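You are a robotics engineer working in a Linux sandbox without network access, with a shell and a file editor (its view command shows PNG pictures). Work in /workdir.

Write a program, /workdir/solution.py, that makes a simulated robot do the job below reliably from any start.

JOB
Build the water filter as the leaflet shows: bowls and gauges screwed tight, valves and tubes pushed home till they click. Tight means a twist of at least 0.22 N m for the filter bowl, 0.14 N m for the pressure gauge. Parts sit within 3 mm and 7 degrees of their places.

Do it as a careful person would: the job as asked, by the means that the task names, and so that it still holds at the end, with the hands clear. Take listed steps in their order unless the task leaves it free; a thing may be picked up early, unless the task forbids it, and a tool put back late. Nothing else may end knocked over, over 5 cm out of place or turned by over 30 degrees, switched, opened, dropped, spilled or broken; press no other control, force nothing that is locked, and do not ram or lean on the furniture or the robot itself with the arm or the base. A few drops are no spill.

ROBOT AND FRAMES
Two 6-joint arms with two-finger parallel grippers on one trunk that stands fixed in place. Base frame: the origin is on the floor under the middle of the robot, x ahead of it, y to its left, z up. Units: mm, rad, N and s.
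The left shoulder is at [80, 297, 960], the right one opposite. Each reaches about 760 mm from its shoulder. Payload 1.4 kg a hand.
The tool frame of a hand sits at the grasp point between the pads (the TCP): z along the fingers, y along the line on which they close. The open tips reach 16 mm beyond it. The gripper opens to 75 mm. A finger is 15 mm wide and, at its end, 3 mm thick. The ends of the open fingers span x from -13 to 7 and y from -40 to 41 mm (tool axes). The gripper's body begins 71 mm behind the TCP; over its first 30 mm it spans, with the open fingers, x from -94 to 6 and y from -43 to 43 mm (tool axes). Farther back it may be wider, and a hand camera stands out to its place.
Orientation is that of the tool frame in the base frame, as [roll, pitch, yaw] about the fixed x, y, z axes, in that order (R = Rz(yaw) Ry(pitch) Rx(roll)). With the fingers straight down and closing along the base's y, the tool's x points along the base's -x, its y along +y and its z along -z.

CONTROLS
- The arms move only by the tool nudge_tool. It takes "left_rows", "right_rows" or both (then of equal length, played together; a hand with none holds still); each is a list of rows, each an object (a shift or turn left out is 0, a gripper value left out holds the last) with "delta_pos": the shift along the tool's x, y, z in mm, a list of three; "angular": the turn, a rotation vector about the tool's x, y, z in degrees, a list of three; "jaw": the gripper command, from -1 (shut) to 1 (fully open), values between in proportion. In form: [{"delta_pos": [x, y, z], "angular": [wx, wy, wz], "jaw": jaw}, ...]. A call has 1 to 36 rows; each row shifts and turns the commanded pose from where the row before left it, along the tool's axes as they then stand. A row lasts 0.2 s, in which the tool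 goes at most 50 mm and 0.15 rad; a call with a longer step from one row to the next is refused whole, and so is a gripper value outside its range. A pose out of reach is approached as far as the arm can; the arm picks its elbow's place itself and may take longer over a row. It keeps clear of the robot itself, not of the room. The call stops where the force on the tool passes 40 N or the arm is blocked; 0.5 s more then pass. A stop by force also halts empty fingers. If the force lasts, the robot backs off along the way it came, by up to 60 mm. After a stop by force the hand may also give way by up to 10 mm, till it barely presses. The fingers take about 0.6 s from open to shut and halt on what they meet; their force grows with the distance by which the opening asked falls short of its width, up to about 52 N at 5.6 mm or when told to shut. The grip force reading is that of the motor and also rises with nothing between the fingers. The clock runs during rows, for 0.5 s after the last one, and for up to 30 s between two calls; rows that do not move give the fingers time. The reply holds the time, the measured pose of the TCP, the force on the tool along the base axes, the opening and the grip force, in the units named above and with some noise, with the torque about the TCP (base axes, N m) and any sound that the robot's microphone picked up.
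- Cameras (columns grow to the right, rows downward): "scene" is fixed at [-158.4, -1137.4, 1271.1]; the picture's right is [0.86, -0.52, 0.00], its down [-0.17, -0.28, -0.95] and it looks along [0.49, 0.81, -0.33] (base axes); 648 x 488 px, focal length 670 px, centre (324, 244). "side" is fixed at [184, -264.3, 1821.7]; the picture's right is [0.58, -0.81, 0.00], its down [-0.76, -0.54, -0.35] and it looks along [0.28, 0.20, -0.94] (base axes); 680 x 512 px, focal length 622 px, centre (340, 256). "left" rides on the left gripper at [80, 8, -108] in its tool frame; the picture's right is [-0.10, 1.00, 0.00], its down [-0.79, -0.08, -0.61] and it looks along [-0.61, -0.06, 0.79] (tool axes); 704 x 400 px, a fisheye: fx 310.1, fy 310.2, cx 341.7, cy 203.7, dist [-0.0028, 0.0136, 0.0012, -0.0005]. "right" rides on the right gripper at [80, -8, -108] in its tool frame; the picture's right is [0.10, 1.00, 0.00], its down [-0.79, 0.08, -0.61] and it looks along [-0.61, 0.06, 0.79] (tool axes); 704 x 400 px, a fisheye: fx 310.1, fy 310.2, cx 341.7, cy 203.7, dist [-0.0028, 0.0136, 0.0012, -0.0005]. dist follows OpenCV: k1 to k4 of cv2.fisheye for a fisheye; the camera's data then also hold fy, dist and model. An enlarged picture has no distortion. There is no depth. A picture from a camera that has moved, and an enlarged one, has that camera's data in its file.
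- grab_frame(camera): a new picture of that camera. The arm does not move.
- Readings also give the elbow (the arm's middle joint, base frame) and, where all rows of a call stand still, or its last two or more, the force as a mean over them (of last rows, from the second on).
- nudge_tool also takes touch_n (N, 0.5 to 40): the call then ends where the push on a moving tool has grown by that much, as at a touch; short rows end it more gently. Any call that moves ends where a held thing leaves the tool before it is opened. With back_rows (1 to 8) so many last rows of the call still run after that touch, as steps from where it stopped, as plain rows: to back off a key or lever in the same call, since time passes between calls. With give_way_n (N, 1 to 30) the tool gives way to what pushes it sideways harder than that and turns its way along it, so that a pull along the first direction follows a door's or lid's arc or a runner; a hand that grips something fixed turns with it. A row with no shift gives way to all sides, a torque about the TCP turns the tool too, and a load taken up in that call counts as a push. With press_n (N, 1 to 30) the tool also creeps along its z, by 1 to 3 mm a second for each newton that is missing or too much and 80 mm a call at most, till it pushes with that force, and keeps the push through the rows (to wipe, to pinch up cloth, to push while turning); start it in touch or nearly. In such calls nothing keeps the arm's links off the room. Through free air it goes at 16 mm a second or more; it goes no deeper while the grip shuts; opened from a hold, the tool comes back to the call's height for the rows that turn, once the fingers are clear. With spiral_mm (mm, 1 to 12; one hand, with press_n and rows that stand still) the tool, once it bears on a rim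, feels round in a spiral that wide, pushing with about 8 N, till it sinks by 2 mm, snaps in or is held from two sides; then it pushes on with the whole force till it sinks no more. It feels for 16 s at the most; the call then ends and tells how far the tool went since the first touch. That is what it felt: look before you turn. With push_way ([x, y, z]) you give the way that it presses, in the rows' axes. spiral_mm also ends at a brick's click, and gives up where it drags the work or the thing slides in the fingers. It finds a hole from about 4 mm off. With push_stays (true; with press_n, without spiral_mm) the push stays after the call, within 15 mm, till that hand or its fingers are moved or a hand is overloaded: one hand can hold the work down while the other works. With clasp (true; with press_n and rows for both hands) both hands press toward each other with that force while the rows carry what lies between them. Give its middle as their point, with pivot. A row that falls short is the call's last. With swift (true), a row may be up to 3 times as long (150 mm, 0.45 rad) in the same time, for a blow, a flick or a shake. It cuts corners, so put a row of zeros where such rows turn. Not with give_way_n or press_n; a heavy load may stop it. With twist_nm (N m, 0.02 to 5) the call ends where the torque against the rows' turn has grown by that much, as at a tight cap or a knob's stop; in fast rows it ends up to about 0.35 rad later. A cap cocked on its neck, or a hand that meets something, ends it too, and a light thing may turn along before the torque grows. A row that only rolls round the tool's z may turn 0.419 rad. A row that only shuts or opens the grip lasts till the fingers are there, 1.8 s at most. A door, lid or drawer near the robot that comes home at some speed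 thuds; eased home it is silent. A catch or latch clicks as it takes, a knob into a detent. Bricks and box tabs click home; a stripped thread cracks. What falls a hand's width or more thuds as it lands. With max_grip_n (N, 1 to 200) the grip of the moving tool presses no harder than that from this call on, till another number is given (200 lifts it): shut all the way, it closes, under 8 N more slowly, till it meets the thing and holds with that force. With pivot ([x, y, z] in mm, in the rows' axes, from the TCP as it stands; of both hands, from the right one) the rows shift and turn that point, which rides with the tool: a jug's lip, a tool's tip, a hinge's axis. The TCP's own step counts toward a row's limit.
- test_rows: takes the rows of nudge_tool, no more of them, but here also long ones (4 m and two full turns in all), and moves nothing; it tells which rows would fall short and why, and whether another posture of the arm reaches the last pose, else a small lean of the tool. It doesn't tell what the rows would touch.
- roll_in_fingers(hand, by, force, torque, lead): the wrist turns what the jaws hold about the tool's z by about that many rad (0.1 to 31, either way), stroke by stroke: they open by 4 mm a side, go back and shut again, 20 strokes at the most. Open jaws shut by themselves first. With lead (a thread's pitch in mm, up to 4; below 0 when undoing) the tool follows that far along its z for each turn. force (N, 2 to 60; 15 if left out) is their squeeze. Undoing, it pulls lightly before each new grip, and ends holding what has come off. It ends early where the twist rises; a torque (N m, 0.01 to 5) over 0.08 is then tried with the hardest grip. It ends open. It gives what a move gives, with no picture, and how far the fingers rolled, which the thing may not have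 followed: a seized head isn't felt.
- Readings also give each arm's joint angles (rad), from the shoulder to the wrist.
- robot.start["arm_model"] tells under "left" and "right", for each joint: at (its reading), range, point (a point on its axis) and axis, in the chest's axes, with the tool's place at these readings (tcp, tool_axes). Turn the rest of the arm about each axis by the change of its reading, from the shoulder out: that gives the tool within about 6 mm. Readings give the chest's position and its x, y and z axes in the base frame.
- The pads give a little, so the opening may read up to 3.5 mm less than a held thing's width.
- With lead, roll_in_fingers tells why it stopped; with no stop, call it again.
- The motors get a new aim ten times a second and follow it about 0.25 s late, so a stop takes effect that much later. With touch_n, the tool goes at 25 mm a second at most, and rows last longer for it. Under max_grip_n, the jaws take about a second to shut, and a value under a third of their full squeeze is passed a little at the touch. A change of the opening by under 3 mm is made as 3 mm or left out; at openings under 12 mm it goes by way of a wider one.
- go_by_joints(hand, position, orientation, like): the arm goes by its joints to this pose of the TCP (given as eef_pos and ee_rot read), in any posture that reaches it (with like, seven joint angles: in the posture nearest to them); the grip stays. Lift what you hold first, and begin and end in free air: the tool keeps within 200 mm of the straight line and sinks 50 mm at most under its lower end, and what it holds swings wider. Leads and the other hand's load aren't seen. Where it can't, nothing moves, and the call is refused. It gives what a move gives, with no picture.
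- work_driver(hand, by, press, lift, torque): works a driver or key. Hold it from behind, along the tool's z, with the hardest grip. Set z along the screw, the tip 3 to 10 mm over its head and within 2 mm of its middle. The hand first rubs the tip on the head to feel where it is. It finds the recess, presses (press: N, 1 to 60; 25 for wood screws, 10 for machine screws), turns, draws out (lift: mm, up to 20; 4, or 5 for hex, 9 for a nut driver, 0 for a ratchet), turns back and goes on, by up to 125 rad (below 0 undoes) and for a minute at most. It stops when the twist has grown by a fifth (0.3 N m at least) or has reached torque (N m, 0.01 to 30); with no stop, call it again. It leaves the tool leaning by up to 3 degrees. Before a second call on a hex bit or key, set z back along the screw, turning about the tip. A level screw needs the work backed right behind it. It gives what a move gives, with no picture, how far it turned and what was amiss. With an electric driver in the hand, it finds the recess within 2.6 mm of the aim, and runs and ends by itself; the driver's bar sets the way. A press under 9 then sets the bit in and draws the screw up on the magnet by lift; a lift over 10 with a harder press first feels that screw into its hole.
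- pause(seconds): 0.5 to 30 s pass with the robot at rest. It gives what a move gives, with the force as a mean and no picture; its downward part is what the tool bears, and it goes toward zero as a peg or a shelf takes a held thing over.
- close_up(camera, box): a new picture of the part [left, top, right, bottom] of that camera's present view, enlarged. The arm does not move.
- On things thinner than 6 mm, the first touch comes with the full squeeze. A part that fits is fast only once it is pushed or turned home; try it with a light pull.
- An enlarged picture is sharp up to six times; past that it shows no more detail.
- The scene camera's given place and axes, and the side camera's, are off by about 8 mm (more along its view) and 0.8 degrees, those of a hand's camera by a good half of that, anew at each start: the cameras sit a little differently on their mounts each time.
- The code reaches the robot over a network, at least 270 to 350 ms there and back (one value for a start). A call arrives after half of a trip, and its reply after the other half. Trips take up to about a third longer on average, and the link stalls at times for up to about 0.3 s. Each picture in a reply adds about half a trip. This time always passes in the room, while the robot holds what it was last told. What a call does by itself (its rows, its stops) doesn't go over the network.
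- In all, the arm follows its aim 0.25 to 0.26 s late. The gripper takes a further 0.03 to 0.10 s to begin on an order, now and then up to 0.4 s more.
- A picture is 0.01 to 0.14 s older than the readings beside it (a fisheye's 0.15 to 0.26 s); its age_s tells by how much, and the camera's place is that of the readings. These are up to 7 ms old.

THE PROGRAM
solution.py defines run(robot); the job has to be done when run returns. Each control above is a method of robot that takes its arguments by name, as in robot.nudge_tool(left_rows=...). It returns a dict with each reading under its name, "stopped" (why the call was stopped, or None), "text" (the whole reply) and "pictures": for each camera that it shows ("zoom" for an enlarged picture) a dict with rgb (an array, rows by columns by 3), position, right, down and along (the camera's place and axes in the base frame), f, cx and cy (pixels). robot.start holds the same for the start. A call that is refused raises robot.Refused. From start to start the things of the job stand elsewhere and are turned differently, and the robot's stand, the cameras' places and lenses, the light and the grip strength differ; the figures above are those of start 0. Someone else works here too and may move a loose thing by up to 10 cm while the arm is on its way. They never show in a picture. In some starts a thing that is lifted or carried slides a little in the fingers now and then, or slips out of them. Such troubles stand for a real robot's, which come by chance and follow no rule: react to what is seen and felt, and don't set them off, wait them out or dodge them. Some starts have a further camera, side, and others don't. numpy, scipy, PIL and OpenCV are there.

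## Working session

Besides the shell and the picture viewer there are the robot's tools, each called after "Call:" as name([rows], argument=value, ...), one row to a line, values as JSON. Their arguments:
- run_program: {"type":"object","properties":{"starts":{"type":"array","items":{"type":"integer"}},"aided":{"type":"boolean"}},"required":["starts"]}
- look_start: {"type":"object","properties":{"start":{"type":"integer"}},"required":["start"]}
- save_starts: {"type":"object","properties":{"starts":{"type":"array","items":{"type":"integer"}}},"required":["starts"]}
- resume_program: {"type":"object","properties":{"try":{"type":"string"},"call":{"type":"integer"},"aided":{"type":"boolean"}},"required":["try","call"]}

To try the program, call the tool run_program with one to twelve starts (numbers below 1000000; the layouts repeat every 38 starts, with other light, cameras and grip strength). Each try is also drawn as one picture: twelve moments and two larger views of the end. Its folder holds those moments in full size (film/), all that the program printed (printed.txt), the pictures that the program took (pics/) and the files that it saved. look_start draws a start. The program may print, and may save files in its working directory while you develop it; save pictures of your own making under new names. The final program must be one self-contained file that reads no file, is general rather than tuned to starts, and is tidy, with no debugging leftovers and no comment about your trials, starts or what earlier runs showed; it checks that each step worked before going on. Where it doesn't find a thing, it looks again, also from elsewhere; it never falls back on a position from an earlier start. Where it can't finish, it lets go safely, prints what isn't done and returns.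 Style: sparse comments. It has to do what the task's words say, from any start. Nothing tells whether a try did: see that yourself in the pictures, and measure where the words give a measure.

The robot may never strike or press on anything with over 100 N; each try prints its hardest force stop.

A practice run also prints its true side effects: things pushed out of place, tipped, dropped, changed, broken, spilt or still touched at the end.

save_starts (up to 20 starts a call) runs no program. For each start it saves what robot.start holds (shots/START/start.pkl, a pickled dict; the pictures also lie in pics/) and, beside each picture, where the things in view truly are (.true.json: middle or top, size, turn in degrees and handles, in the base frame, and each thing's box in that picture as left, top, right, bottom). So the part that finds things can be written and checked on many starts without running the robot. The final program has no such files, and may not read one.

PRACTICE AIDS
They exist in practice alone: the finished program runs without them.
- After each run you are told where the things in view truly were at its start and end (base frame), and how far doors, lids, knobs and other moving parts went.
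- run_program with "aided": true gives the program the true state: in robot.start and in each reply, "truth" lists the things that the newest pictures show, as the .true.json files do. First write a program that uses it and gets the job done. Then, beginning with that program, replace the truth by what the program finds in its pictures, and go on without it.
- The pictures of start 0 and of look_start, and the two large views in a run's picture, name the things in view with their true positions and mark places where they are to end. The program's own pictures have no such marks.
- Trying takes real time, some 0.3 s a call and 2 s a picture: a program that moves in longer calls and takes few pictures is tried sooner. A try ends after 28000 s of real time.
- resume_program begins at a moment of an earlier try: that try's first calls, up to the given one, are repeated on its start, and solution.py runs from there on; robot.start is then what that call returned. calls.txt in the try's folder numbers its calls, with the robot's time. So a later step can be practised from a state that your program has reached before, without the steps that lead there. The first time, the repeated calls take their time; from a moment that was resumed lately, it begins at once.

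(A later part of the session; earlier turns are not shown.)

```bash
cd /workdir/dev; cat p3_things.py p4_arm.py
```

```text
# ---------------------------------------------------------------- the things, in the manifold's frame (z = 0 on the bench)

DECK, NECK_TOP, NOZZLE_TOP, STUB_TOP, STUD_TOP = 30.0, 49.4, 64.5, 49.7, 40.8
NECKS = [(8.5, 80), (8.5, 0), (8.5, -80)]
STUDS = [(29.2, 148), (29.2, -148)]
STUBS = [(-32.7, 148), (-32.7, -148)]

MANIFOLD = Body([box((-55, 55), (-175, 175), (4, DECK), 'white', 0), box((-57.3, 57.3), (-179.5, 179.5), (1, 4), 'steel')]
                + [box((-12, 12), (y, y * 203 / 175), (0, 7), 'steel', 0) for y in (175, -175)]
                + [Rod(20.7, DECK, NECK_TOP, 'white', p) for p in NECKS]
                + [Rod(5.6, NECK_TOP, NOZZLE_TOP - 1.2, 'blue', p) for p in NECKS]
                + [Rod(6.08, DECK, STUB_TOP, 'copper', p) for p in STUBS]
                + [Rod(4.86, DECK, STUD_TOP - 2, 'brass', p) for p in STUDS], np.eye(4))
LEAFLET = Body([Block([(x, y, z) for y in (-210, 210) for x, z in ((0, 0), (150, 261), (152, 260), (3, 0))], 'white')], None,
               [Block([(x, y, z) for y in (-214, 214) for x, z in ((-4, 0), (148, 265), (205, 265), (205, 0))], 'white')])
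WALL = Body([], np.eye(4), [box((BENCH_X[1], 400), (-900, 900), (0, 900), 'any')])
STAND = [box((-150, 40), (-100, 100), (700, 1400), 'any'), box((-150, 190), (-470, 470), (600, 850), 'any'),
         *(Rod(55, 850, 1000, 'any', (60, y)) for y in (300, -300))]
RACK = Body([box((-21, 21), (-124, 124), (0, 5), 'wood', 0)]
            + [box((7 * s, 14.5 * s), (-124, 124), (4, 12), 'wood', 0) for s in (1, -1)])
STUMP = Body([Rod(17, 0, 20, 'wood', seen=0)])
HOLDER = Body([box((-50, 50), (-17, 17), (0, 20), 'wood', 0)])


HEADINGS = np.arange(24) * 15 * DEG


class Kind(Body):
    """A sort of part, standing on its z = 0 end.

    rests: poses in which it can be found, the usual one first; probes: (x, y, z, toward the eye, sideways, weight, paint) to spot it by;
    grips: (height, width, tilts in degrees, how far the grasp point stays short of the axis).
    """

    def __init__(self, name, solids, hull, rests, probes, grips, force=200.0, round=True):
        super().__init__(solids, None, hull)
        self.name, self.rests, self.probes, self.force, self.round = name, rests, probes, force, round
        self.height = max(s.z1 for s in self.hull if isinstance(s, Rod))
        grips = np.array([(h, w, t * DEG, b) for h, w, tilts, b in grips for t in tilts])
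        self.levels, self.widths, self.tilts, short = grips.T
        self.grasps = shift(z=self.levels[:, None]) @ aim(HEADINGS, self.tilts[:, None]) @ shift(z=-short[:, None])


def lying(radius, height, roll=0.0):
    return shift(z=radius) @ ry(90 * DEG) @ rz(roll * DEG) @ shift(z=-height / 2)


def disc(r, z, paint, weight=1.0):
    return [(r * np.cos(a), r * np.sin(a), z, 0, 0, weight, paint) for a in np.arange(6) * 60 * DEG]


def flank(r, heights, paint):
    return [(0, 0, z, *probe, paint) for z in heights for probe in ((r, 0, 1), (0, r + 7, -0.4), (0, -r - 7, -0.4))]


def cartridge(name, paint):
    solids = [Rod(17.5, 0, 5.5, 'grey'), Rod(17.5, 5.5, 80, paint), Rod(17.5, 80, 85, 'grey'), Rod(8.75, 84, 85.1, paint)]
    return Kind(name, solids, [Rod(17.5, 0, 85, paint)], [shift(), lying(17.5, 85)],
                flank(17.5, (15, 30, 45, 60, 72), paint) + disc(13, 85, 'grey'),
                [(68, 35, range(-60, 91, 10), 2), (55, 35, range(-90, 91, 15), 2)])


def valve(name, paint):
    solids = [Rod(13, 0, 18, paint), Rod(13, 18, 30, 'nut'), Rod(13, 30, 48, paint),
              box((-20.2, -17), (-3.4, 3.4), (12.2, 37.8), paint)]
    return Kind(name, solids, [Rod(13, 0, 48, paint), box((-20.5, -12), (-3.6, 3.6), (12, 38), paint)],
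                [lying(13, 48, -120), lying(13, 48, 120), shift()], flank(13, (5, 13, 35, 43), paint) + flank(13, [24], 'nut'),
                [(38, 26, range(-60, 71, 10), 5), (42, 26, [*range(-60, 71, 5), -90, 90], 11), (8, 26, range(110, 251, 20), 11)], round=False)


def tube(name, paint):
    return Kind(name, [Rod(6.3, 0, 75, paint)], None, [shift(z=4), lying(6.3, 75)], flank(6.3, (28, 40, 52, 64, 72), paint),
                [(62, 12.5, range(-60, 91, 10), 3), (62, 12.5, range(-70, 91, 20), 11)])


GASKET = Kind('gasket', [Rod(28, 0, 6, 'rubber', bore=21.9)], None, [shift(z=12), shift()], disc(25, 6, 'rubber') + disc(11, 6, 'rubber', -0.7),
              [(3, 56, range(0, 51, 5), 10), (11, 56, range(10, 51, 10), 8)], force=6.0)
CARTRIDGES = [cartridge('sediment cartridge', 'paper'), cartridge('carbon cartridge', 'dark'),
              cartridge('polishing cartridge', 'green')]
BOWL = Kind('bowl', [Rod(28, 0, 15.7, 'blue', bore=22.2), Rod(24, 15.7, 103.5, 'glass', seen=0), Rod(25.9, 103.5, 107.8, 'blue'),
                     Rod(16.9, 107.8, 127, 'blue')],
            [Rod(28, 0, 15.7, 'blue'), Rod(26, 15.7, 108.5, 'blue'), Rod(17, 108.5, 127, 'blue')], [lying(27, 127), shift()],
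            flank(28, (4, 12), 'blue') + flank(17, (114, 123), 'blue') + flank(22, (40, 60, 80), 'glass'),
            [(124, 34, range(-90, 91, 10), 8), (88, 52, range(-100, 101, 10), 3), (64, 52, range(-150, 151, 15), 8),
             (8, 56, range(100, 261, 10), 8)])
GAUGE = Kind('gauge', [Rod(12.2, 0, 14, 'nut'), Rod(18.5, 14, 33.9, 'case', seen=9), Rod(20, 15.5, 32.5, 'case', seen=9),
                       Rod(17.72, 33.95, 34, 'white')], [Rod(13, 0, 14, 'nut'), Rod(20, 14, 34, 'case')], [shift()],
             disc(9, 34, 'white') + disc(27, 34, 'white', -0.7), [(26, 40, range(-50, 66, 5), 8)])
VALVES = [valve('inlet valve', 'red'), valve('outlet valve', 'azure')]
TUBES = [tube('inlet tube', 'red'), tube('outlet tube', 'azure')]


class Part(Body):
    """One loose part; T is None while its place is not known; home is how it last rested, gripped how it lay in the hand."""

    def __init__(self, kind):
        super().__init__(kind.solids, None, kind.hull)
        self.kind, self.home, self.gripped = kind, kind.rests[0], None
        self.doubt, self.sure, self.fast, self.fitted = 0.0, kind.round, False, False


# ---------------------------------------------------------------- the hand

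# z, back edge x, inner and outer y beyond the half opening
FINGER = np.array([(16, -5.8, 0, 2.6), (-10.5, -25.8, 0, 7.2), (-55, -72, 4.7, 25.5)])
FRONT = 6.5


@functools.lru_cache(8)
def hand_body(gap):
    def section(z, back, inner, outer):
        return [(FRONT, inner, z), (FRONT, outer, z), (back, inner, z), (back, inner + 2, z)]
    fingers = [Block((np.array(section(*a) + section(*b)) + Y * gap / 2) * [1, s, 1], 'dark')
               for s in (1, -1) for a, b in zip(FINGER, FINGER[1:])]
    return Body(fingers + [box((-94, 6), (-55, 55), (-100, -56), 'dark', 0)])


@functools.lru_cache(32)
def hand_balls(gap, side):
    """Balls (x, y, z, radius) in the tool frame that cover the hand and its camera."""
    balls = []
    for z in (16, 10, 3, -4, -10.5, -22, -33, -44, -55):
        back, inner, outer = (np.interp(-z, -FINGER[:, 0], FINGER[:, k]) for k in (1, 2, 3))
        for u in np.linspace(0, 1, min(int((FRONT - back) / 8) + 2, 5)):
            for y in (inner, outer + u * (inner + 2 - outer))[:1 if u == 1 else 2]:
                balls += [(FRONT + u * (back - FRONT), s * (gap / 2 + y), z, 0) for s in (1, -1)]
    balls += [(x, s * (gap / 2 + 25), z, 1) for x in np.linspace(-95, FRONT, 9) for z in (-56, -68) for s in (1, -1)]
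    balls += [(x, y, -74, 18) for x in (-79, -56, -32, -9) for y in (-36, -12, 12, 36)]
    balls += [(-44, 0, z, 42) for z in (-105, -135, -165)] + [(-85, 0, -166, 36)]
    return np.array(balls + [(80, 8 * side, -108, 21), (88, 8 * side, -119, 21), (45, 0, -108, 14), (15, 0, -105, 18)])


@functools.cache
def part_balls(kind):
    """Points on a part's hull."""
    rings = [(s.r * np.cos(a), s.r * np.sin(a), z, 0) for s in kind.hull if isinstance(s, Rod)
             for z in np.linspace(s.z0, s.z1, int((s.z1 - s.z0) / 25) + 2) for a in np.arange(8) * 45 * DEG]
    return np.array(rings + [(*c, 0) for s in kind.hull if isinstance(s, Block) for c in s.corners])


def clearance(centres, radii, bodies, floor=0.0, far=25.0):
    """For each row of ball centres, the least distance to the bodies and the floor (at most far)."""
    points, size = centres.reshape(-1, 3), np.broadcast_to(radii, centres.shape[:-1]).ravel()
    gap = np.minimum(points[:, 2] - floor - size, far)
    square, largest = np.einsum('ij,ij->i', points, points), size.max(initial=0)
    for body in bodies:
        c = body.centre
        near = np.flatnonzero(square - 2 * points @ c + c @ c < (body.radius + far + largest) ** 2)
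        if len(near):
            gap[near] = np.minimum(gap[near], body.gap(points[near]) - size[near])
    return gap.reshape(centres.shape[:-1]).min(-1)


# ---------------------------------------------------------------- one arm

BASE, OFFSET, SAG, LASH, PLAY, MOUNT = (slice(6 * k, 6 * k + 6) for k in range(6))
PLAY_SD = np.array([0.09, 0.07, 0.07, 0.12, 0.12, 0.12]) * DEG
FRICTION = np.array([0, 0.12, 0.12, 0.55, 0.42, 0.52]) * DEG
STIFFNESS = np.array([330, 250, 250, 10, 10, 10]) * 1000.0
OPEN = 75.0


def read_pose(reply, name):
    T = shift(*reply[name + '_eef_pos'])
    T[:3, :3] = Rotation.from_euler('xyz', reply[name + '_ee_rot']).as_matrix()
    return T


def picture_pose(picture):
    T = shift(*picture['position'])
    T[:3, :3] = Rotation.from_matrix(np.array([picture[k] for k in ('right', 'down', 'along')]).T).as_matrix()
    return T


class Arm:
    """Moves one arm and keeps learning, from its camera, where it truly is.

    The state x holds the error of the base, joint offsets, sag, backlash, passing play and the camera's mount.
    """

    def __init__(self, robot, name):
        self.robot, self.name, self.side = robot, name, 1 if name == 'left' else -1
        self.nominal, self.mount = shift(60, 300 * self.side, 960), camera_mount(self.side)
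        self.lens, self.balance = robot.start['pictures'][name], 1.0
        self.load, self.clicks, self.snags = None, 0, []
        self.x = np.zeros(36)
        self.x[SAG], self.x[LASH] = np.array([0, 0, 0, 0.35, 0.7, 0]) * DEG, np.array([-0.1, -0.04, 0, 0, -0.04, -0.04]) * DEG
        self.P = np.diag(np.r_[50, 110, 10, np.r_[0.4, 0.4, 4, 1.5, 1.5, 1.5, 3, 3, 3, 0.02, 0.08, 0.08, 0.4, 0.6, 0.6, [0.07] * 6] * DEG,
                               PLAY_SD, 5, 5, 5, [0.6 * DEG] * 3] ** 2)
        self.q, self.lean = solve(self.nominal, read_pose(robot.start, name)), np.zeros(6)
        self.command = self.q
        self.note(robot.start)

    def note(self, reply):
        self.reply, self.gap = reply, reply[self.name + '_finger_gap']
        self.clicks += any(sound in str(reply.get('heard')) for sound in ('snap', 'click'))
        self.feel(read_pose(reply, self.name))
        if self.load and self.gap < 5:
            part = self.load[0]
            part.home, self.load, self.command = self.T @ self.load[1], None, self.q
            raise Trouble(f'the {part.kind.name} slipped out of the fingers')

    def feel(self, T):
        q = solve(self.nominal, T)
        keep = np.ones(36)
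        keep[PLAY] = np.exp(-np.minimum(abs(q - self.q), 0.15) / 0.4 - norm(q - self.q) / 0.8)
        self.x, self.P = self.x * keep, self.P * np.outer(keep, keep)
        self.P[PLAY, PLAY] += np.diag((1 - keep[PLAY] ** 2) * PLAY_SD ** 2)
        self.lean = np.clip(self.lean + (q - self.q) / (0.15 * DEG), -1, 1)
        self.q, self.torques = q, weight_torques(chain(self.nominal, q))

    # ---- where it is

    def base(self, x):
        return motion(x[..., BASE]) @ shift(-540, 0, -740) @ self.nominal

    def bias(self, x):
        return x[..., OFFSET] + x[..., PLAY] + x[..., SAG] * self.torques + x[..., LASH] * self.lean

    def frames(self, q):
        return chain(self.base(self.x), q + self.bias(self.x))

    def joints(self, T):
        return solve(self.base(self.x), T) - self.bias(self.x)

    @property
    def T(self):
        return self.frames(self.q)[-1]

    @property
    def stand(self):
        return Body([], self.base(self.x) @ inv(self.nominal), STAND)

    def eye(self, x):
        return self.mount @ motion(x[..., MOUNT])

    def camera(self, x):
        return chain(self.base(x), self.q + self.bias(x))[-1] @ self.eye(x)

    def seeming(self, camera, believed, pivot, x):
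        """How the scene seems moved about the pivot if the state is x, and the derivative of that."""
        d = between(shift(*pivot), believed @ inv(camera(x + 1e-5 * np.eye(37, 36, -1))) @ shift(*pivot))
        return d[0], (d[1:] - d[0]).T / 1e-5

    def doubt(self, view, pivot):
        H = self.seeming(self.camera, view.T, pivot, self.x)[1]
        return H @ self.P @ H.T

    def learn(self, view, pivot, fit, noise, camera=None):
        """Takes in a fit. Returns the share of its pose change that is put down to the noise."""
        camera, x = camera or self.camera, self.x
        for _ in range(3):
            d, H = self.seeming(camera, view.T, pivot, x)
            K = inv(np.eye(6) + fit.info @ (H @ self.P @ H.T + noise))
            gain = K @ (fit.pull - fit.info @ (d + H @ (self.x - x)))
            x = self.x + self.P @ H.T @ gain
        P = self.P - self.P @ H.T @ K @ fit.info @ H @ self.P
        self.x, self.P, view.T = x, (P + P.T) / 2, camera(x)
        return noise @ gain

    def look(self, points):
        """An enlarged picture that holds these points."""
        p = apply(inv(self.camera(self.x)), points)
        xy = np.clip(p[:, :2] / np.maximum(p[:, 2:], 1), (-1.3, -1.7), (1.3, 0.6))
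        middle = np.clip((xy.min(0) + xy.max(0)) / 2, -0.65, 0.65)
        half = np.clip(abs(xy - middle).max(), 0.2, 1.1)
        ends = middle + np.array([[-half, 0], [half, 0]])
        uv = ends * (self.lens['f'] * np.arctan(norm(ends)) / norm(ends))[:, None] + [self.lens['cx'], self.lens['cy']]
        height, width = self.lens['rgb'].shape[:2]
        row = int(np.clip(uv[:, 1].mean(), 16, height - 16))
        box = [int(max(uv[0, 0], 0)), row - 15, int(min(uv[1, 0], width)), row + 15]
        for _ in range(3):
            # a picture is older than its readings, so the arm must have been at rest
            before, picture = self.T, self.robot.close_up(camera=self.name, box=box)['pictures']['zoom']
            self.feel(picture_pose(picture) @ inv(self.mount))
            if norm(between(before, self.T) * [1, 1, 1, 150, 150, 150]) < 0.9:
                break
        return View(picture, self.camera(self.x), self.balance)

    def own(self):
        """What of the arm shows in its pictures."""
        return [hand_body(self.gap).at(self.T)] + ([self.load[0].at(self.T @ self.load[1])] if self.load else [])

    def balls(self, q, gap=None, carried=None):
        """Centres and radii of balls that cover the forearm, the hand and what it carries."""
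        F = self.frames(q)
        local = hand_balls(self.gap if gap is None else gap, self.side).copy()
        local[:, 3] += 0.025 * np.maximum(norm(local[:, :3]) - 25, 0)
        if carried:
            points = part_balls(carried[0].kind)
            local = np.vstack([local, np.c_[apply(carried[1], points[:, :3]), points[:, 3]]])
        arm = [apply(F[3], [(0, 0, 0), (0, 0, 40)]), apply(F[2], [(0, 0, z) for z in (60, 130, 190)])]
        return np.concatenate([apply(F[-1], local[:, :3]), *arm], -2), np.r_[local[:, 3], [50] * 5]

    # ---- moving

    def play(self, path, gap=None, free=True, **options):
        """Sends joint aims as rows. Returns why the call was stopped, if it was."""
        lead_in = np.linspace(self.command, path[0], int(norm(path[0] - self.command) / 0.15) + 1, endpoint=False)
        poses = chain(self.nominal, [*lead_in, *path])[-1]
        steps = between(np.eye(4), inv(poses[:-1]) @ poses[1:])
        jaw = {} if gap is None else {'jaw': float(np.clip(2 * gap / OPEN - 1, -1, 1))}
        rows = [{'delta_pos': d[:3].tolist(), 'angular': (d[3:] / DEG).tolist(), **jaw} for d in steps]
        before = self.q
        for k in range(0, len(rows), 36):
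            self.note(self.robot.nudge_tool(**{self.name + '_rows': rows[k:k + 36]}, **options))
            if self.reply['stopped']:
                self.command = self.q
                return self.reply['stopped']
        self.command = path[-1]
        if free:
            # the aim is only known by the lag that friction allows, and each move lands a little at random
            held = np.clip(self.command - self.q, -FRICTION, FRICTION)
            off = self.q + np.where(abs(self.q - before) > 0.3 * DEG, FRICTION * self.lean, held) - self.command
            self.command = self.command + off * max(0.5, 1 - 0.4 * DEG / (norm(off) + 1e-9))

    def paced(self, waypoints, speed):
        """Joint aims along the waypoints, at most speed mm a row, that lead by the friction's lag."""
        path = np.vstack([np.linspace(a, b, 9)[1:] for a, b in zip([self.q, *waypoints], waypoints)])
        path = np.vstack([self.q, path])
        poses = chain(self.nominal, path)[-1]
        d = between(poses[:-1], poses[1:])
        turned = np.maximum(norm(d[:, 3:]), abs(np.diff(path, axis=0)).max(1))
        s = np.r_[0, np.cumsum(np.maximum(norm(d[:, :3]) / speed, turned / min(0.11, speed / 150)) + 1e-9)]
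        ease = min(s[-1], 2.0)
        u = np.arange(int(s[-1] + ease) + 2) / int(s[-1] + ease + 1) * (s[-1] + ease)
        rate = np.minimum(np.minimum(u[1:] + u[:-1], 2 * (s[-1] + ease) - u[1:] - u[:-1]) / (2 * ease), 1)
        at = np.r_[0, np.cumsum(rate)] / rate.sum() * s[-1]
        aims = np.array([np.interp(at, s, joint) for joint in path.T]).T
        behind = aims[np.maximum(np.arange(1, len(aims)) - 3, 0)]
        return aims[1:] + FRICTION * np.tanh((aims[1:] - behind) / (0.1 * DEG))

    def follow(self, waypoints, speed=36.0, **options):
        aims = self.paced(waypoints, speed)
        return self.play([*aims, aims[-1]], **options)

    def line(self, goal, speed=10.0, **options):
        T = self.T
        d = between(T, goal)
        count = int(norm(d[:3]) / 15 + norm(d[3:]) / 0.1) + 1
        return self.follow([self.joints(moved(T, d * (k + 1) / count)) for k in range(count)], speed, **options)

    def grip(self, force):
        self.play([self.command], 0.0, max_grip_n=force)
        self.play([self.command] * 2)

    def relax(self, gap=None):
        self.play([self.q] * 2, gap)

    def rates(self, q, point):
        """How a point (tool frame) moves and the tool turns with each joint."""
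        T = self.frames(q + 1e-4 * np.eye(7, 6, -1))[-1] @ shift(*point)
        return between(T[0], T[1:]) / 1e-4

    def lead(self, q, point, force, twist=0.0):
        """How far the aims must lead the soft joints to bear down on the point and twist clockwise (N m) about it."""
        return -self.rates(q, point)[:, [2, 5]] @ [force, 1000 * twist] / STIFFNESS

    def twist(self, point):
        """The torque that holds the tool back from turning clockwise about the vertical through the point."""
        lever = -self.T[:3, :3] @ point / 1000
        return (self.reply[self.name + '_torque'] + np.cross(lever, self.reply[self.name + '_contact_force']))[2]

    def creep(self, point, step, rows=1):
        """Shifts a point of the tool a little with the three big joints, which make small steps best."""
        J = self.rates(self.q, point)[:3, :3]
        change = np.r_[np.linalg.solve(J @ J.T + 200 * np.eye(3), J @ step), 0, 0, 0]
        return self.play([self.command + change * min(k / rows, 1) for k in range(1, rows + 2)], free=False)

    def hover(self, point, goal, tolerance):
        for _ in range(10):
            d = goal - apply(self.T, point)
            if norm(d * [1, 1, 0.6]) < tolerance:
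                break
            stopped = self.creep(point, d * max(0.5, 1 - 1.5 / norm(d)))
            if stopped or norm((self.frames(self.command)[-1] - self.T)[:3, 3]) > 11:
                self.relax()
                raise Trouble('the hand is held back')

    def settle(self, goal, tolerance, point=(0, 0, 0)):
        """Corrects until that point of the tool is within the tolerance."""
        last = np.inf
        for _ in range(4):
            d = between(self.T @ shift(*point), goal @ shift(*point))
            if norm(d[:3]) < 4 + tolerance and norm(d[3:]) < (0.6 + 0.4 * tolerance) * DEG:
                break
            if norm(d[:3]) > max(8, 0.7 * last) or self.line(goal):
                raise Trouble('the hand is held back')
            last = norm(d[:3])
        self.hover(point, apply(goal, point), tolerance)
```

```bash
cd /workdir/dev; cat p5_bench.py
```

```text
# ---------------------------------------------------------------- finding things and ways

STANDOFF, SPARE = 48.0, 13.0


def blobs(mask, least):
    _, _, stats, centres = cv2.connectedComponentsWithStats(mask.astype(np.uint8))
    return centres[1:][stats[1:, 4] >= least]


def corners(centre, radius):
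    return centre + radius * np.vstack([np.eye(3), -np.eye(3)])


def manifold_guesses(view):
    """Poses of the manifold that three evenly spaced blue spots suggest."""
    spots, guesses = view.on_level(blobs(closeness(view.tint, PAINT['blue']) > 0.45, 6), 56.0)[:40], []
    for a, b in itertools.permutations(spots, 2):
        miss = norm(spots - (a + b) / 2).min()
        if 115 < norm(a - b) < 215 and miss < 8 and a[1] - b[1] > abs(a[0] - b[0]):
            yaw = np.arctan2(b[0] - a[0], a[1] - b[1])
            guesses.append((miss + abs(norm(a - b) - 160) / 6, shift(*(a + b)[:2] / 2) @ rz(yaw) @ shift(-NECKS[1][0])))
    return [T for _, T in sorted(guesses, key=lambda g: g[0])[:8]]


def guesses(view, kind, rests, others, count):
    """The rest poses at which the picture's colours best suit this kind of part."""
    new = view.unexplained(others)
    maps = {p: cv2.GaussianBlur(closeness(view.tint, PAINT[p]) * new, (0, 0), 2) for p in {probe[-1] for probe in kind.probes}}
    anything = cv2.dilate(np.max(list(maps.values()), 0), np.ones((9, 9)))
    x, y = grid(np.arange(BENCH_X[0] + 10, BENCH_X[1] - 10, 5.0), np.arange(BENCH_Y[0] + 15, BENCH_Y[1] - 10, 5.0))
    poses, scores = [], []
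    for rest in rests:
        middle = apply(rest, [0, 0, kind.height / 2])
        p = np.c_[x, y, 0 * x] + middle
        uv = view.pixel(p)
        keep = view.shows(uv, 10) & (norm(p - view.T[:3, 3]) < 650)
        if kind is not GASKET:
            keep &= anything[tuple(np.clip(uv, 0, view.size - 1).astype(int).T[::-1])] > 0.4
        keep[keep] = clearance(p[keep, None], 0, others, -10) > 3
        for yaw in np.arange(0, 360, 360 if rest[2, 2] > 0.5 else 10) * DEG * keep.any():
            T = rz(yaw) @ rest
            side = unit(np.cross(view.T[:3, 3] - p[keep], T[:3, 2]))
            toward, score = np.cross(T[:3, 2], side), 0
            for *at, ahead, aside, weight, paint in kind.probes:
                uv = view.pixel(p[keep] - middle + apply(T, at) + ahead * toward + aside * side)
                score += weight * view.shows(uv) * maps[paint][tuple(np.clip(uv, 0, view.size - 1).astype(int).T[::-1])]
            best = np.argsort(-score)[:300]
            poses += list(shift(x[keep][best], y[keep][best]) @ T)
            scores += list(score[best] / sum(max(probe[-2], 0) for probe in kind.probes))
    chosen = []
    for k in np.argsort(scores)[::-1][:3000]:
        if scores[k] < 0.22 or len(chosen) == count:
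            break
        here = apply(poses[k], kind.middle)
        if all(norm(apply(T, kind.middle) - here) > 0.6 * kind.radius for T in chosen):
            chosen.append(poses[k])
    return chosen


def looseness(kind, T, mm):
    """How a resting part may be off: mostly along the bench, and turned if that shows."""
    spin = 0.01 if kind.round and abs(T[2, 2]) > 0.7 else min(1.5 * mm, 10)
    return spread([mm, mm, 0.4 + mm / 15], [0.3 + mm / 15, 0.3 + mm / 15, spin])


def alike(kind, T, eye):
    """The rest poses that look much like T from the eye."""
    middle = apply(T, [0, 0, kind.height / 2])
    heading = np.arctan2(T[1, 2], T[0, 2])
    if kind is GASKET:
        return [shift(*(eye + (middle - eye) * (eye[2] - r[2, 3] - 3) / (eye[2] - middle[2]))[:2]) @ r for r in kind.rests]
    if abs(T[2, 2]) > 0.7:
        return [T] if kind.round else [T @ rz(a) for a in HEADINGS[::2]]
    return [shift(*middle[:2]) @ rz(heading + a) @ rest for rest in kind.rests if rest[2, 2] < 0.5
            for a in (0, np.pi)[:1 + (kind is BOWL)]]


def weigh(view, body, others, prior, clear=0.5):
    """Fits a body to the picture. Returns how well it is borne out (0 to 1), and the fit."""
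    fit = view.fit([body], others, body.centre, prior)
    shown, colour = view.cover(body.at(motion(fit.step, body.centre) @ body.T), others)
    return np.sqrt(fit.share * colour) * min(shown / clear, fit.count / 20, 1) - 0.005 * fit.strain, fit


class Bench:
    """What is known of the bench, and how the arms get about over it."""

    def __init__(self, robot):
        self.robot, self.rng = robot, np.random.default_rng(0)
        self.arms = [Arm(robot, 'left'), Arm(robot, 'right')]
        self.parts = [Part(k) for k in [GASKET] * 3 + [BOWL] * 3 + VALVES + TUBES + CARTRIDGES[::-1] + [GAUGE] * 2]
        self.leaflet = LEAFLET.at(shift(85))
        self.furniture = [MANIFOLD, self.leaflet]
        self.surveyed = False

    def bodies(self, *leave):
        return self.furniture + [p for p in self.parts if p.T is not None and p not in leave]

    def obstacles(self, arm, *leave):
        other = self.arms[arm is self.arms[0]].frames(self.arms[arm is self.arms[0]].q)
        limbs = [Body([], other[-1], [box((-125, 105), (-65, 65), (-215, 16), 'any')]),
                 Body([], other[2], [Rod(60, 0, FORE + 40, 'any')])]
        return self.bodies(*leave) + limbs + [arm.stand, WALL]

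    # ---- ways

    def room(self, arm, q, gap=None):
        unseen = max([p.kind.height for p in self.lost()], default=0.0) if self.surveyed else 130.0
        return clearance(*arm.balls(q, gap, arm.load), self.obstacles(arm), unseen)

    def route(self, arm, goal, gap):
        """Joint waypoints to the goal that keep clear of everything."""
        ends = np.array([arm.q, goal])
        tips, tight = arm.frames(ends)[-1][:, :3, 3], self.room(arm, ends, gap) - 1.5

        def clear(a, b):
            q = np.linspace(a, b, int(abs(b - a).max() / 0.04) + 2)
            need = (tight + 0.2 * norm(arm.frames(q)[-1][:, None, :3, 3] - tips)).min(1)
            return all((self.room(arm, q[k::3], gap) >= np.minimum(need[k::3], 22)).all() for k in range(min(3, len(q))))

        if clear(*ends):
            return [goal]
        for noise in (0.08, 0.25, 0.5):
            raised = np.c_[ends[:, 0], [[-0.25, 1.35, 1.3, 0, 0]] * 2]
            vias = ends + self.rng.uniform(0.1, 1, (24, 2, 1)) * (raised - ends) * self.rng.uniform(0.3, 1, (24, 2, 6))
            vias = np.clip(vias + self.rng.normal(0, noise, vias.shape), LOW + 0.1, HIGH - 0.1)
            near = [list(itertools.islice((v for v in sorted(vias[:, k], key=lambda v: norm(v - ends[k])) if clear(ends[k], v)), 8))
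                    for k in (0, 1)]
            ways = [[a, goal] for a in near[0]] + [[arm.q, b] for b in near[1]] + [[a, b] for a in near[0] for b in near[1]]
            for a, b in sorted(ways, key=lambda w: norm(np.diff([arm.q, *w, goal], axis=0)).sum()):
                if clear(a, b):
                    return [a, b, goal]
        raise Trouble('no free way')

    def travel(self, arm, goal, gap=None):
        """Moves to joint angles; the fingers take the given opening on the way."""
        way = self.route(arm, goal, None if gap is None else max(gap, arm.gap))
        if arm.follow(way, 28.0 if arm.load else 36.0, gap=gap):
            raise Trouble('the arm met something on its way')

    def back_off(self, arm):
        """Takes an empty hand out of a tight place, each time by the roomiest straight way."""
        arm.relax(min(arm.gap + SPARE * (arm.reply[arm.name + '_grasp_force'] > 3), OPEN))
        for _ in range(3):
            if self.room(arm, arm.q[None])[0] > 18:
                return
            back = -arm.T[:3, 2]
            ways = unit(np.vstack([back, Z, back + Z + self.rng.normal(0, 0.8, (40, 3))]))
            q = arm.joints(shift(*np.multiply.outer(ways.T, [6, 14, 26, 40])) @ arm.T)
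            worth = self.room(arm, q).mean(1) + 3 * ways @ back + self.rng.normal(0, 0.5, len(ways)) - 99 * (slack(q).min(1) < 0.03)
            arm.follow(list(q[np.argmax(worth)]), 10.0)

    def rest_pose(self, arm):
        return np.array([0.75 * arm.side, -0.3, 1.6, 1.35, 0, 0])

    def use(self, arm):
        """Takes the other arm out of the way."""
        other = self.arms[arm is self.arms[0]]
        if abs(other.q - self.rest_pose(other)).max() > 0.1:
            self.travel(other, self.rest_pose(other))

    def face(self, arm, target, distance, whim=0.3):
        """Moves to a pose from which the camera has a free view of the target; whim makes it vary."""
        self.use(arm)
        n, rand = 500, self.rng.uniform
        out = target - arm.base(arm.x)[:3, 3]
        T = aim(np.arctan2(out[1], out[0]) + rand(-1, 1, n), rand(-0.2, 1.0, n), rand(-1.2, 1.2, n))
        sight = (T @ arm.mount @ rx(rand(0.2, 0.5, n)))[:, :3, 2]
        eyes = target - sight * distance * rand(0.9, 1.3, (n, 1))
        T[:, :3, 3] = eyes - T[:, :3, :3] @ arm.mount[:3, 3]
        q = arm.joints(T)
        cost = 2 * sight[:, 2] + 0.15 * norm(q - arm.q) + norm(eyes - target) / distance + rand(0, whim, n)
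        cost[(slack(q) < 0.15) | (sight[:, 2] > -0.4)] = np.inf
        for k in np.argsort(cost)[:min(60, np.isfinite(cost).sum())]:
            if self.room(arm, q[k:k + 1], OPEN)[0] > 24 and cast(eyes[k], sight[k:k + 1], self.bodies())[0] > norm(eyes[k] - target) - 70:
                return self.travel(arm, q[k])
        raise Trouble('no place to look from')

    # ---- seeing

    def fix(self, arm, view, pivot):
        """Corrects the arm's pose by what the picture shows of the manifold."""
        marks = [MANIFOLD] + [p for p in self.parts if p.fitted and p.kind in [BOWL, *VALVES]]
        others = [b for b in self.bodies() if b not in marks] + arm.own()
        fit = view.fit(marks, others, pivot, 2 * arm.doubt(view, pivot) + spread(1, 0.2))
        if fit.share < 0.45 or fit.count < 25:
            return False
        arm.learn(view, pivot, fit, spread(0.25, 0.08))
        return True

    def around(self, arm, part, T):
        """What may hide the part or lie behind it; a tube stands in something."""
        foot = [STUMP.at(shift(*T[:2, 3]))] if part.kind in TUBES and T[2, 2] > 0.7 and T[2, 3] > 2 else []
        return self.bodies(part) + arm.own() + foot

    def see(self, arm, view, part, poses, least=0.5, clear=0.4):
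        """Takes the best of these poses for the part, if the picture bears it out."""
        fits = []
        for T in poses:
            pivot, noise = apply(T, part.middle), looseness(part.kind, T, part.doubt)
            prior = 2 * arm.doubt(view, pivot) + noise + spread(1.0, 0.5)
            worth, fit = weigh(view, part.at(T), self.around(arm, part, T), prior, clear)
            if worth > least and self.vacant(pivot + fit.step[:3], part):
                fits.append((worth * fit.count ** 0.3, fit, T, pivot, noise))
        if fits:
            _, fit, T, pivot, noise = max(fits, key=lambda f: f[0])
            part.T = motion(arm.learn(view, pivot, fit, noise + spread(0.5, 0.5)), pivot) @ T
            part.T = self.right_way(view, part, part.T, self.around(arm, part, T))
        return bool(fits)

    def vacant(self, p, *leave):
        inside = BENCH_X[0] + 5 < p[0] < BENCH_X[1] and abs(p[1]) < BENCH_Y[1] - 10
        return inside and all(body.gap(p) > -2 and norm(body.centre - p) > 10 for body in self.bodies(*leave))

    def right_way(self, view, part, T, others):
        """Tells a valve's ends apart by its lever, which reaches farther toward the upper one."""
        if part.sure:
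            return T
        ways = [T, T @ shift(z=part.kind.height) @ rx(np.pi)]
        scores = [view.agreement(part.at(way), others)[1] + 4 * (way[2, 1] < -0.3 or way[2, 2] > 0.7) for way in ways]
        part.sure = abs(scores[0] - scores[1]) > 12
        return ways[np.argmax(scores)]

    def first_sight(self, arm):
        """Finds the manifold with this arm's camera, and the camera's colour balance."""
        view = arm.look(corners(np.zeros(3), 400))
        pixels = view.rgb[::4, ::4].reshape(-1, 3)
        bright = pixels[np.argsort(-pixels.min(1))[:len(pixels) // 25]]
        view.recolour(170 / np.median(bright, 0))
        fits = [(view.fit([MANIFOLD.at(T)], [LEAFLET.at(T @ shift(85))] + arm.own(), T[:3, 3], spread(18, 4)), T)
                for T in manifold_guesses(view)]
        fit, T = max(fits, key=lambda f: f[0].count * f[0].share, default=(Fit(), None))
        if fit.share < 0.5 or fit.count < 40:
            return False
        step, info = between(np.eye(4), motion(fit.step, T[:3, 3]) @ T), inv(spread(4, 1))
        arm.learn(view, np.zeros(3), Fit(step, info=info, pull=info @ step), spread(1, 0.2))
        uv = view.pixel([(-40, y, DECK) for y in range(-120, 121, 8)])
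        arm.balance = view.balance * 182 / np.quantile(sample(view.rgb, uv[None])[0], 0.6, 0)
        return True

    def see_fingers(self, arm, view):
        tool = copy.copy(view)
        tool.T, tool.ground = arm.eye(arm.x), 'any'
        H = arm.seeming(arm.eye, tool.T, np.zeros(3), arm.x)[1]
        fit = tool.fit([hand_body(arm.gap).at(np.eye(4))], [], np.zeros(3), 2 * H @ arm.P @ H.T + spread(0.7, 0.2))
        if fit.share > 0.5:
            arm.learn(tool, np.zeros(3), fit, spread(0.8, 1.0), arm.eye)
            view.T = arm.camera(arm.x)
        return fit.share > 0.5

    def calibrate(self, arm):
        self.use(arm)
        for heading, shoulder in [(-0.55, -0.3), (-0.3, -0.45), (-0.85, -0.4), (-0.5, 0.0), (0.0, -0.5)]:
            self.travel(arm, np.array([heading * arm.side, shoulder, 1.35 - shoulder, 1.4, 0, 0]), OPEN)
            if self.first_sight(arm):
                break
        else:
            raise Trouble('the manifold is not to be seen')
        fixes = fingers = 0
        for _ in range(14):
            with contextlib.suppress(Trouble):
                self.face(arm, np.array([0, self.rng.uniform(-60, 60), 30]), 300, 3.0)
            view = arm.look(np.vstack([corners(np.zeros(3), 130), corners(arm.T[:3, 3], 45)]))
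            fingers += self.see_fingers(arm, view)
            fixes += self.fix(arm, view, np.zeros(3))
            if fixes >= 6 and fingers >= 2:
                break
        if fixes < 4:
            raise Trouble('the manifold is not seen well enough')
        self.see_leaflet(arm, arm.look(np.array([(60, -260, 0), (60, 260, 0), (170, 0, 130)])))

    def search(self, arm, view, least, thorough):
        """Looks for the lost parts in a wide picture, and makes sure of each in an enlarged one."""
        eye = view.T[:3, 3]
        for kind in dict.fromkeys(p.kind for p in self.lost()):
            missing, found = [p for p in self.lost() if p.kind is kind], []
            usual = [r for r in kind.rests if any(abs(r[2, 2] - p.home[2, 2]) < 0.5 for p in missing)]
            for guess in guesses(view, kind, kind.rests if thorough else usual, self.bodies() + arm.own(), len(missing) + 2):
                for T in alike(kind, guess, eye) if kind is BOWL else [guess]:
                    pivot = apply(T, kind.middle)
                    prior = arm.doubt(view, pivot) + looseness(kind, T, 7)
                    worth, fit = weigh(view, kind.at(T), self.around(arm, missing[0], T), prior, least + 0.2)
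                    odd = 0.12 * all(abs(T[2, 2] - r[2, 2]) > 0.5 for r in usual)
                    found.append((worth - odd, least + odd, motion(fit.step * [1, 1, 0, 0, 0, 1], pivot) @ T))
            for worth, needed, T in sorted(found, key=lambda f: -f[0]):
                if missing and worth > least - 0.1 and self.vacant(apply(T, kind.middle)):
                    missing[0].doubt, missing[0].sure = 5.0, kind.round
                    closer = arm.look(corners(apply(T, kind.middle), 1.2 * kind.radius + 15))
                    if self.see(arm, closer, missing[0], alike(kind, T, eye), needed, least + 0.2):
                        missing.pop(0)

    def review(self, arm, view):
        """Forgets loose parts that should show plainly in the picture and do not."""
        for part in self.parts:
            if part.T is not None and not part.fitted and norm(part.centre - view.T[:3, 3]) < 420:
                others = self.around(arm, part, part.T)
                if view.cover(part, others)[0] > 0.8:
                    prior = 2 * arm.doubt(view, part.centre) + looseness(part.kind, part.T, 5)
                    if weigh(view, part, others, prior)[0] < 0.3:
                        part.home, part.T = part.T, None

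    def lost(self):
        return [p for p in self.parts if p.T is None and not any(arm.load and arm.load[0] is p for arm in self.arms)]

    def survey(self):
        """Looks over the bench until every part is found."""
        places = np.array([(x, y * s, 20) for s in (1, -1) for x, y in ((-120, 110), (-130, 380), (110, 390))], float)
        if self.surveyed and self.lost():
            near = self.lost()[0].home[:3, 3]
            places = np.vstack([[*near[:2], 20], places[np.argsort(norm(places - near))]])
        for turn, place in itertools.product(range(4), places):
            if not self.lost():
                break
            arm = self.arms[int(place[1] < 0)]
            with contextlib.suppress(Trouble):
                self.face(arm, place, 360 - 30 * turn, 0.3 + turn)
                view = arm.look(corners(place, 220))
                self.review(arm, view)
                self.search(arm, view, max(0.62 - 0.05 * turn, 0.5), turn > 0)

    def find_furniture(self):
        """Places the rack under the gaskets and the holder round the tubes."""
        for body, kinds, across in ((RACK, [GASKET], 90), (HOLDER, TUBES, 0)):
            spots = [p.T[:3, 3] for p in self.parts if p.kind in kinds and p.T is not None and p.T[2, 3] > 2]
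            if len(spots) > 1:
                a, b = max(itertools.combinations(spots, 2), key=lambda ends: norm(ends[0] - ends[1]))
                self.furniture.append(body.at(shift(*(a + b)[:2] / 2) @ rz(np.arctan2(b[1] - a[1], b[0] - a[0]) + across * DEG)))

    def see_leaflet(self, arm, view):
        pivot = self.leaflet.T[:3, 3]
        fit = view.fit([self.leaflet], [MANIFOLD] + arm.own(), pivot, spread([6, 20, 0.3], [0.1, 0.1, 2]))
        if fit.share > 0.5 and fit.count > 25:
            self.leaflet.T = motion(fit.step * [1, 1, 0, 0, 0, 1], pivot) @ self.leaflet.T
```

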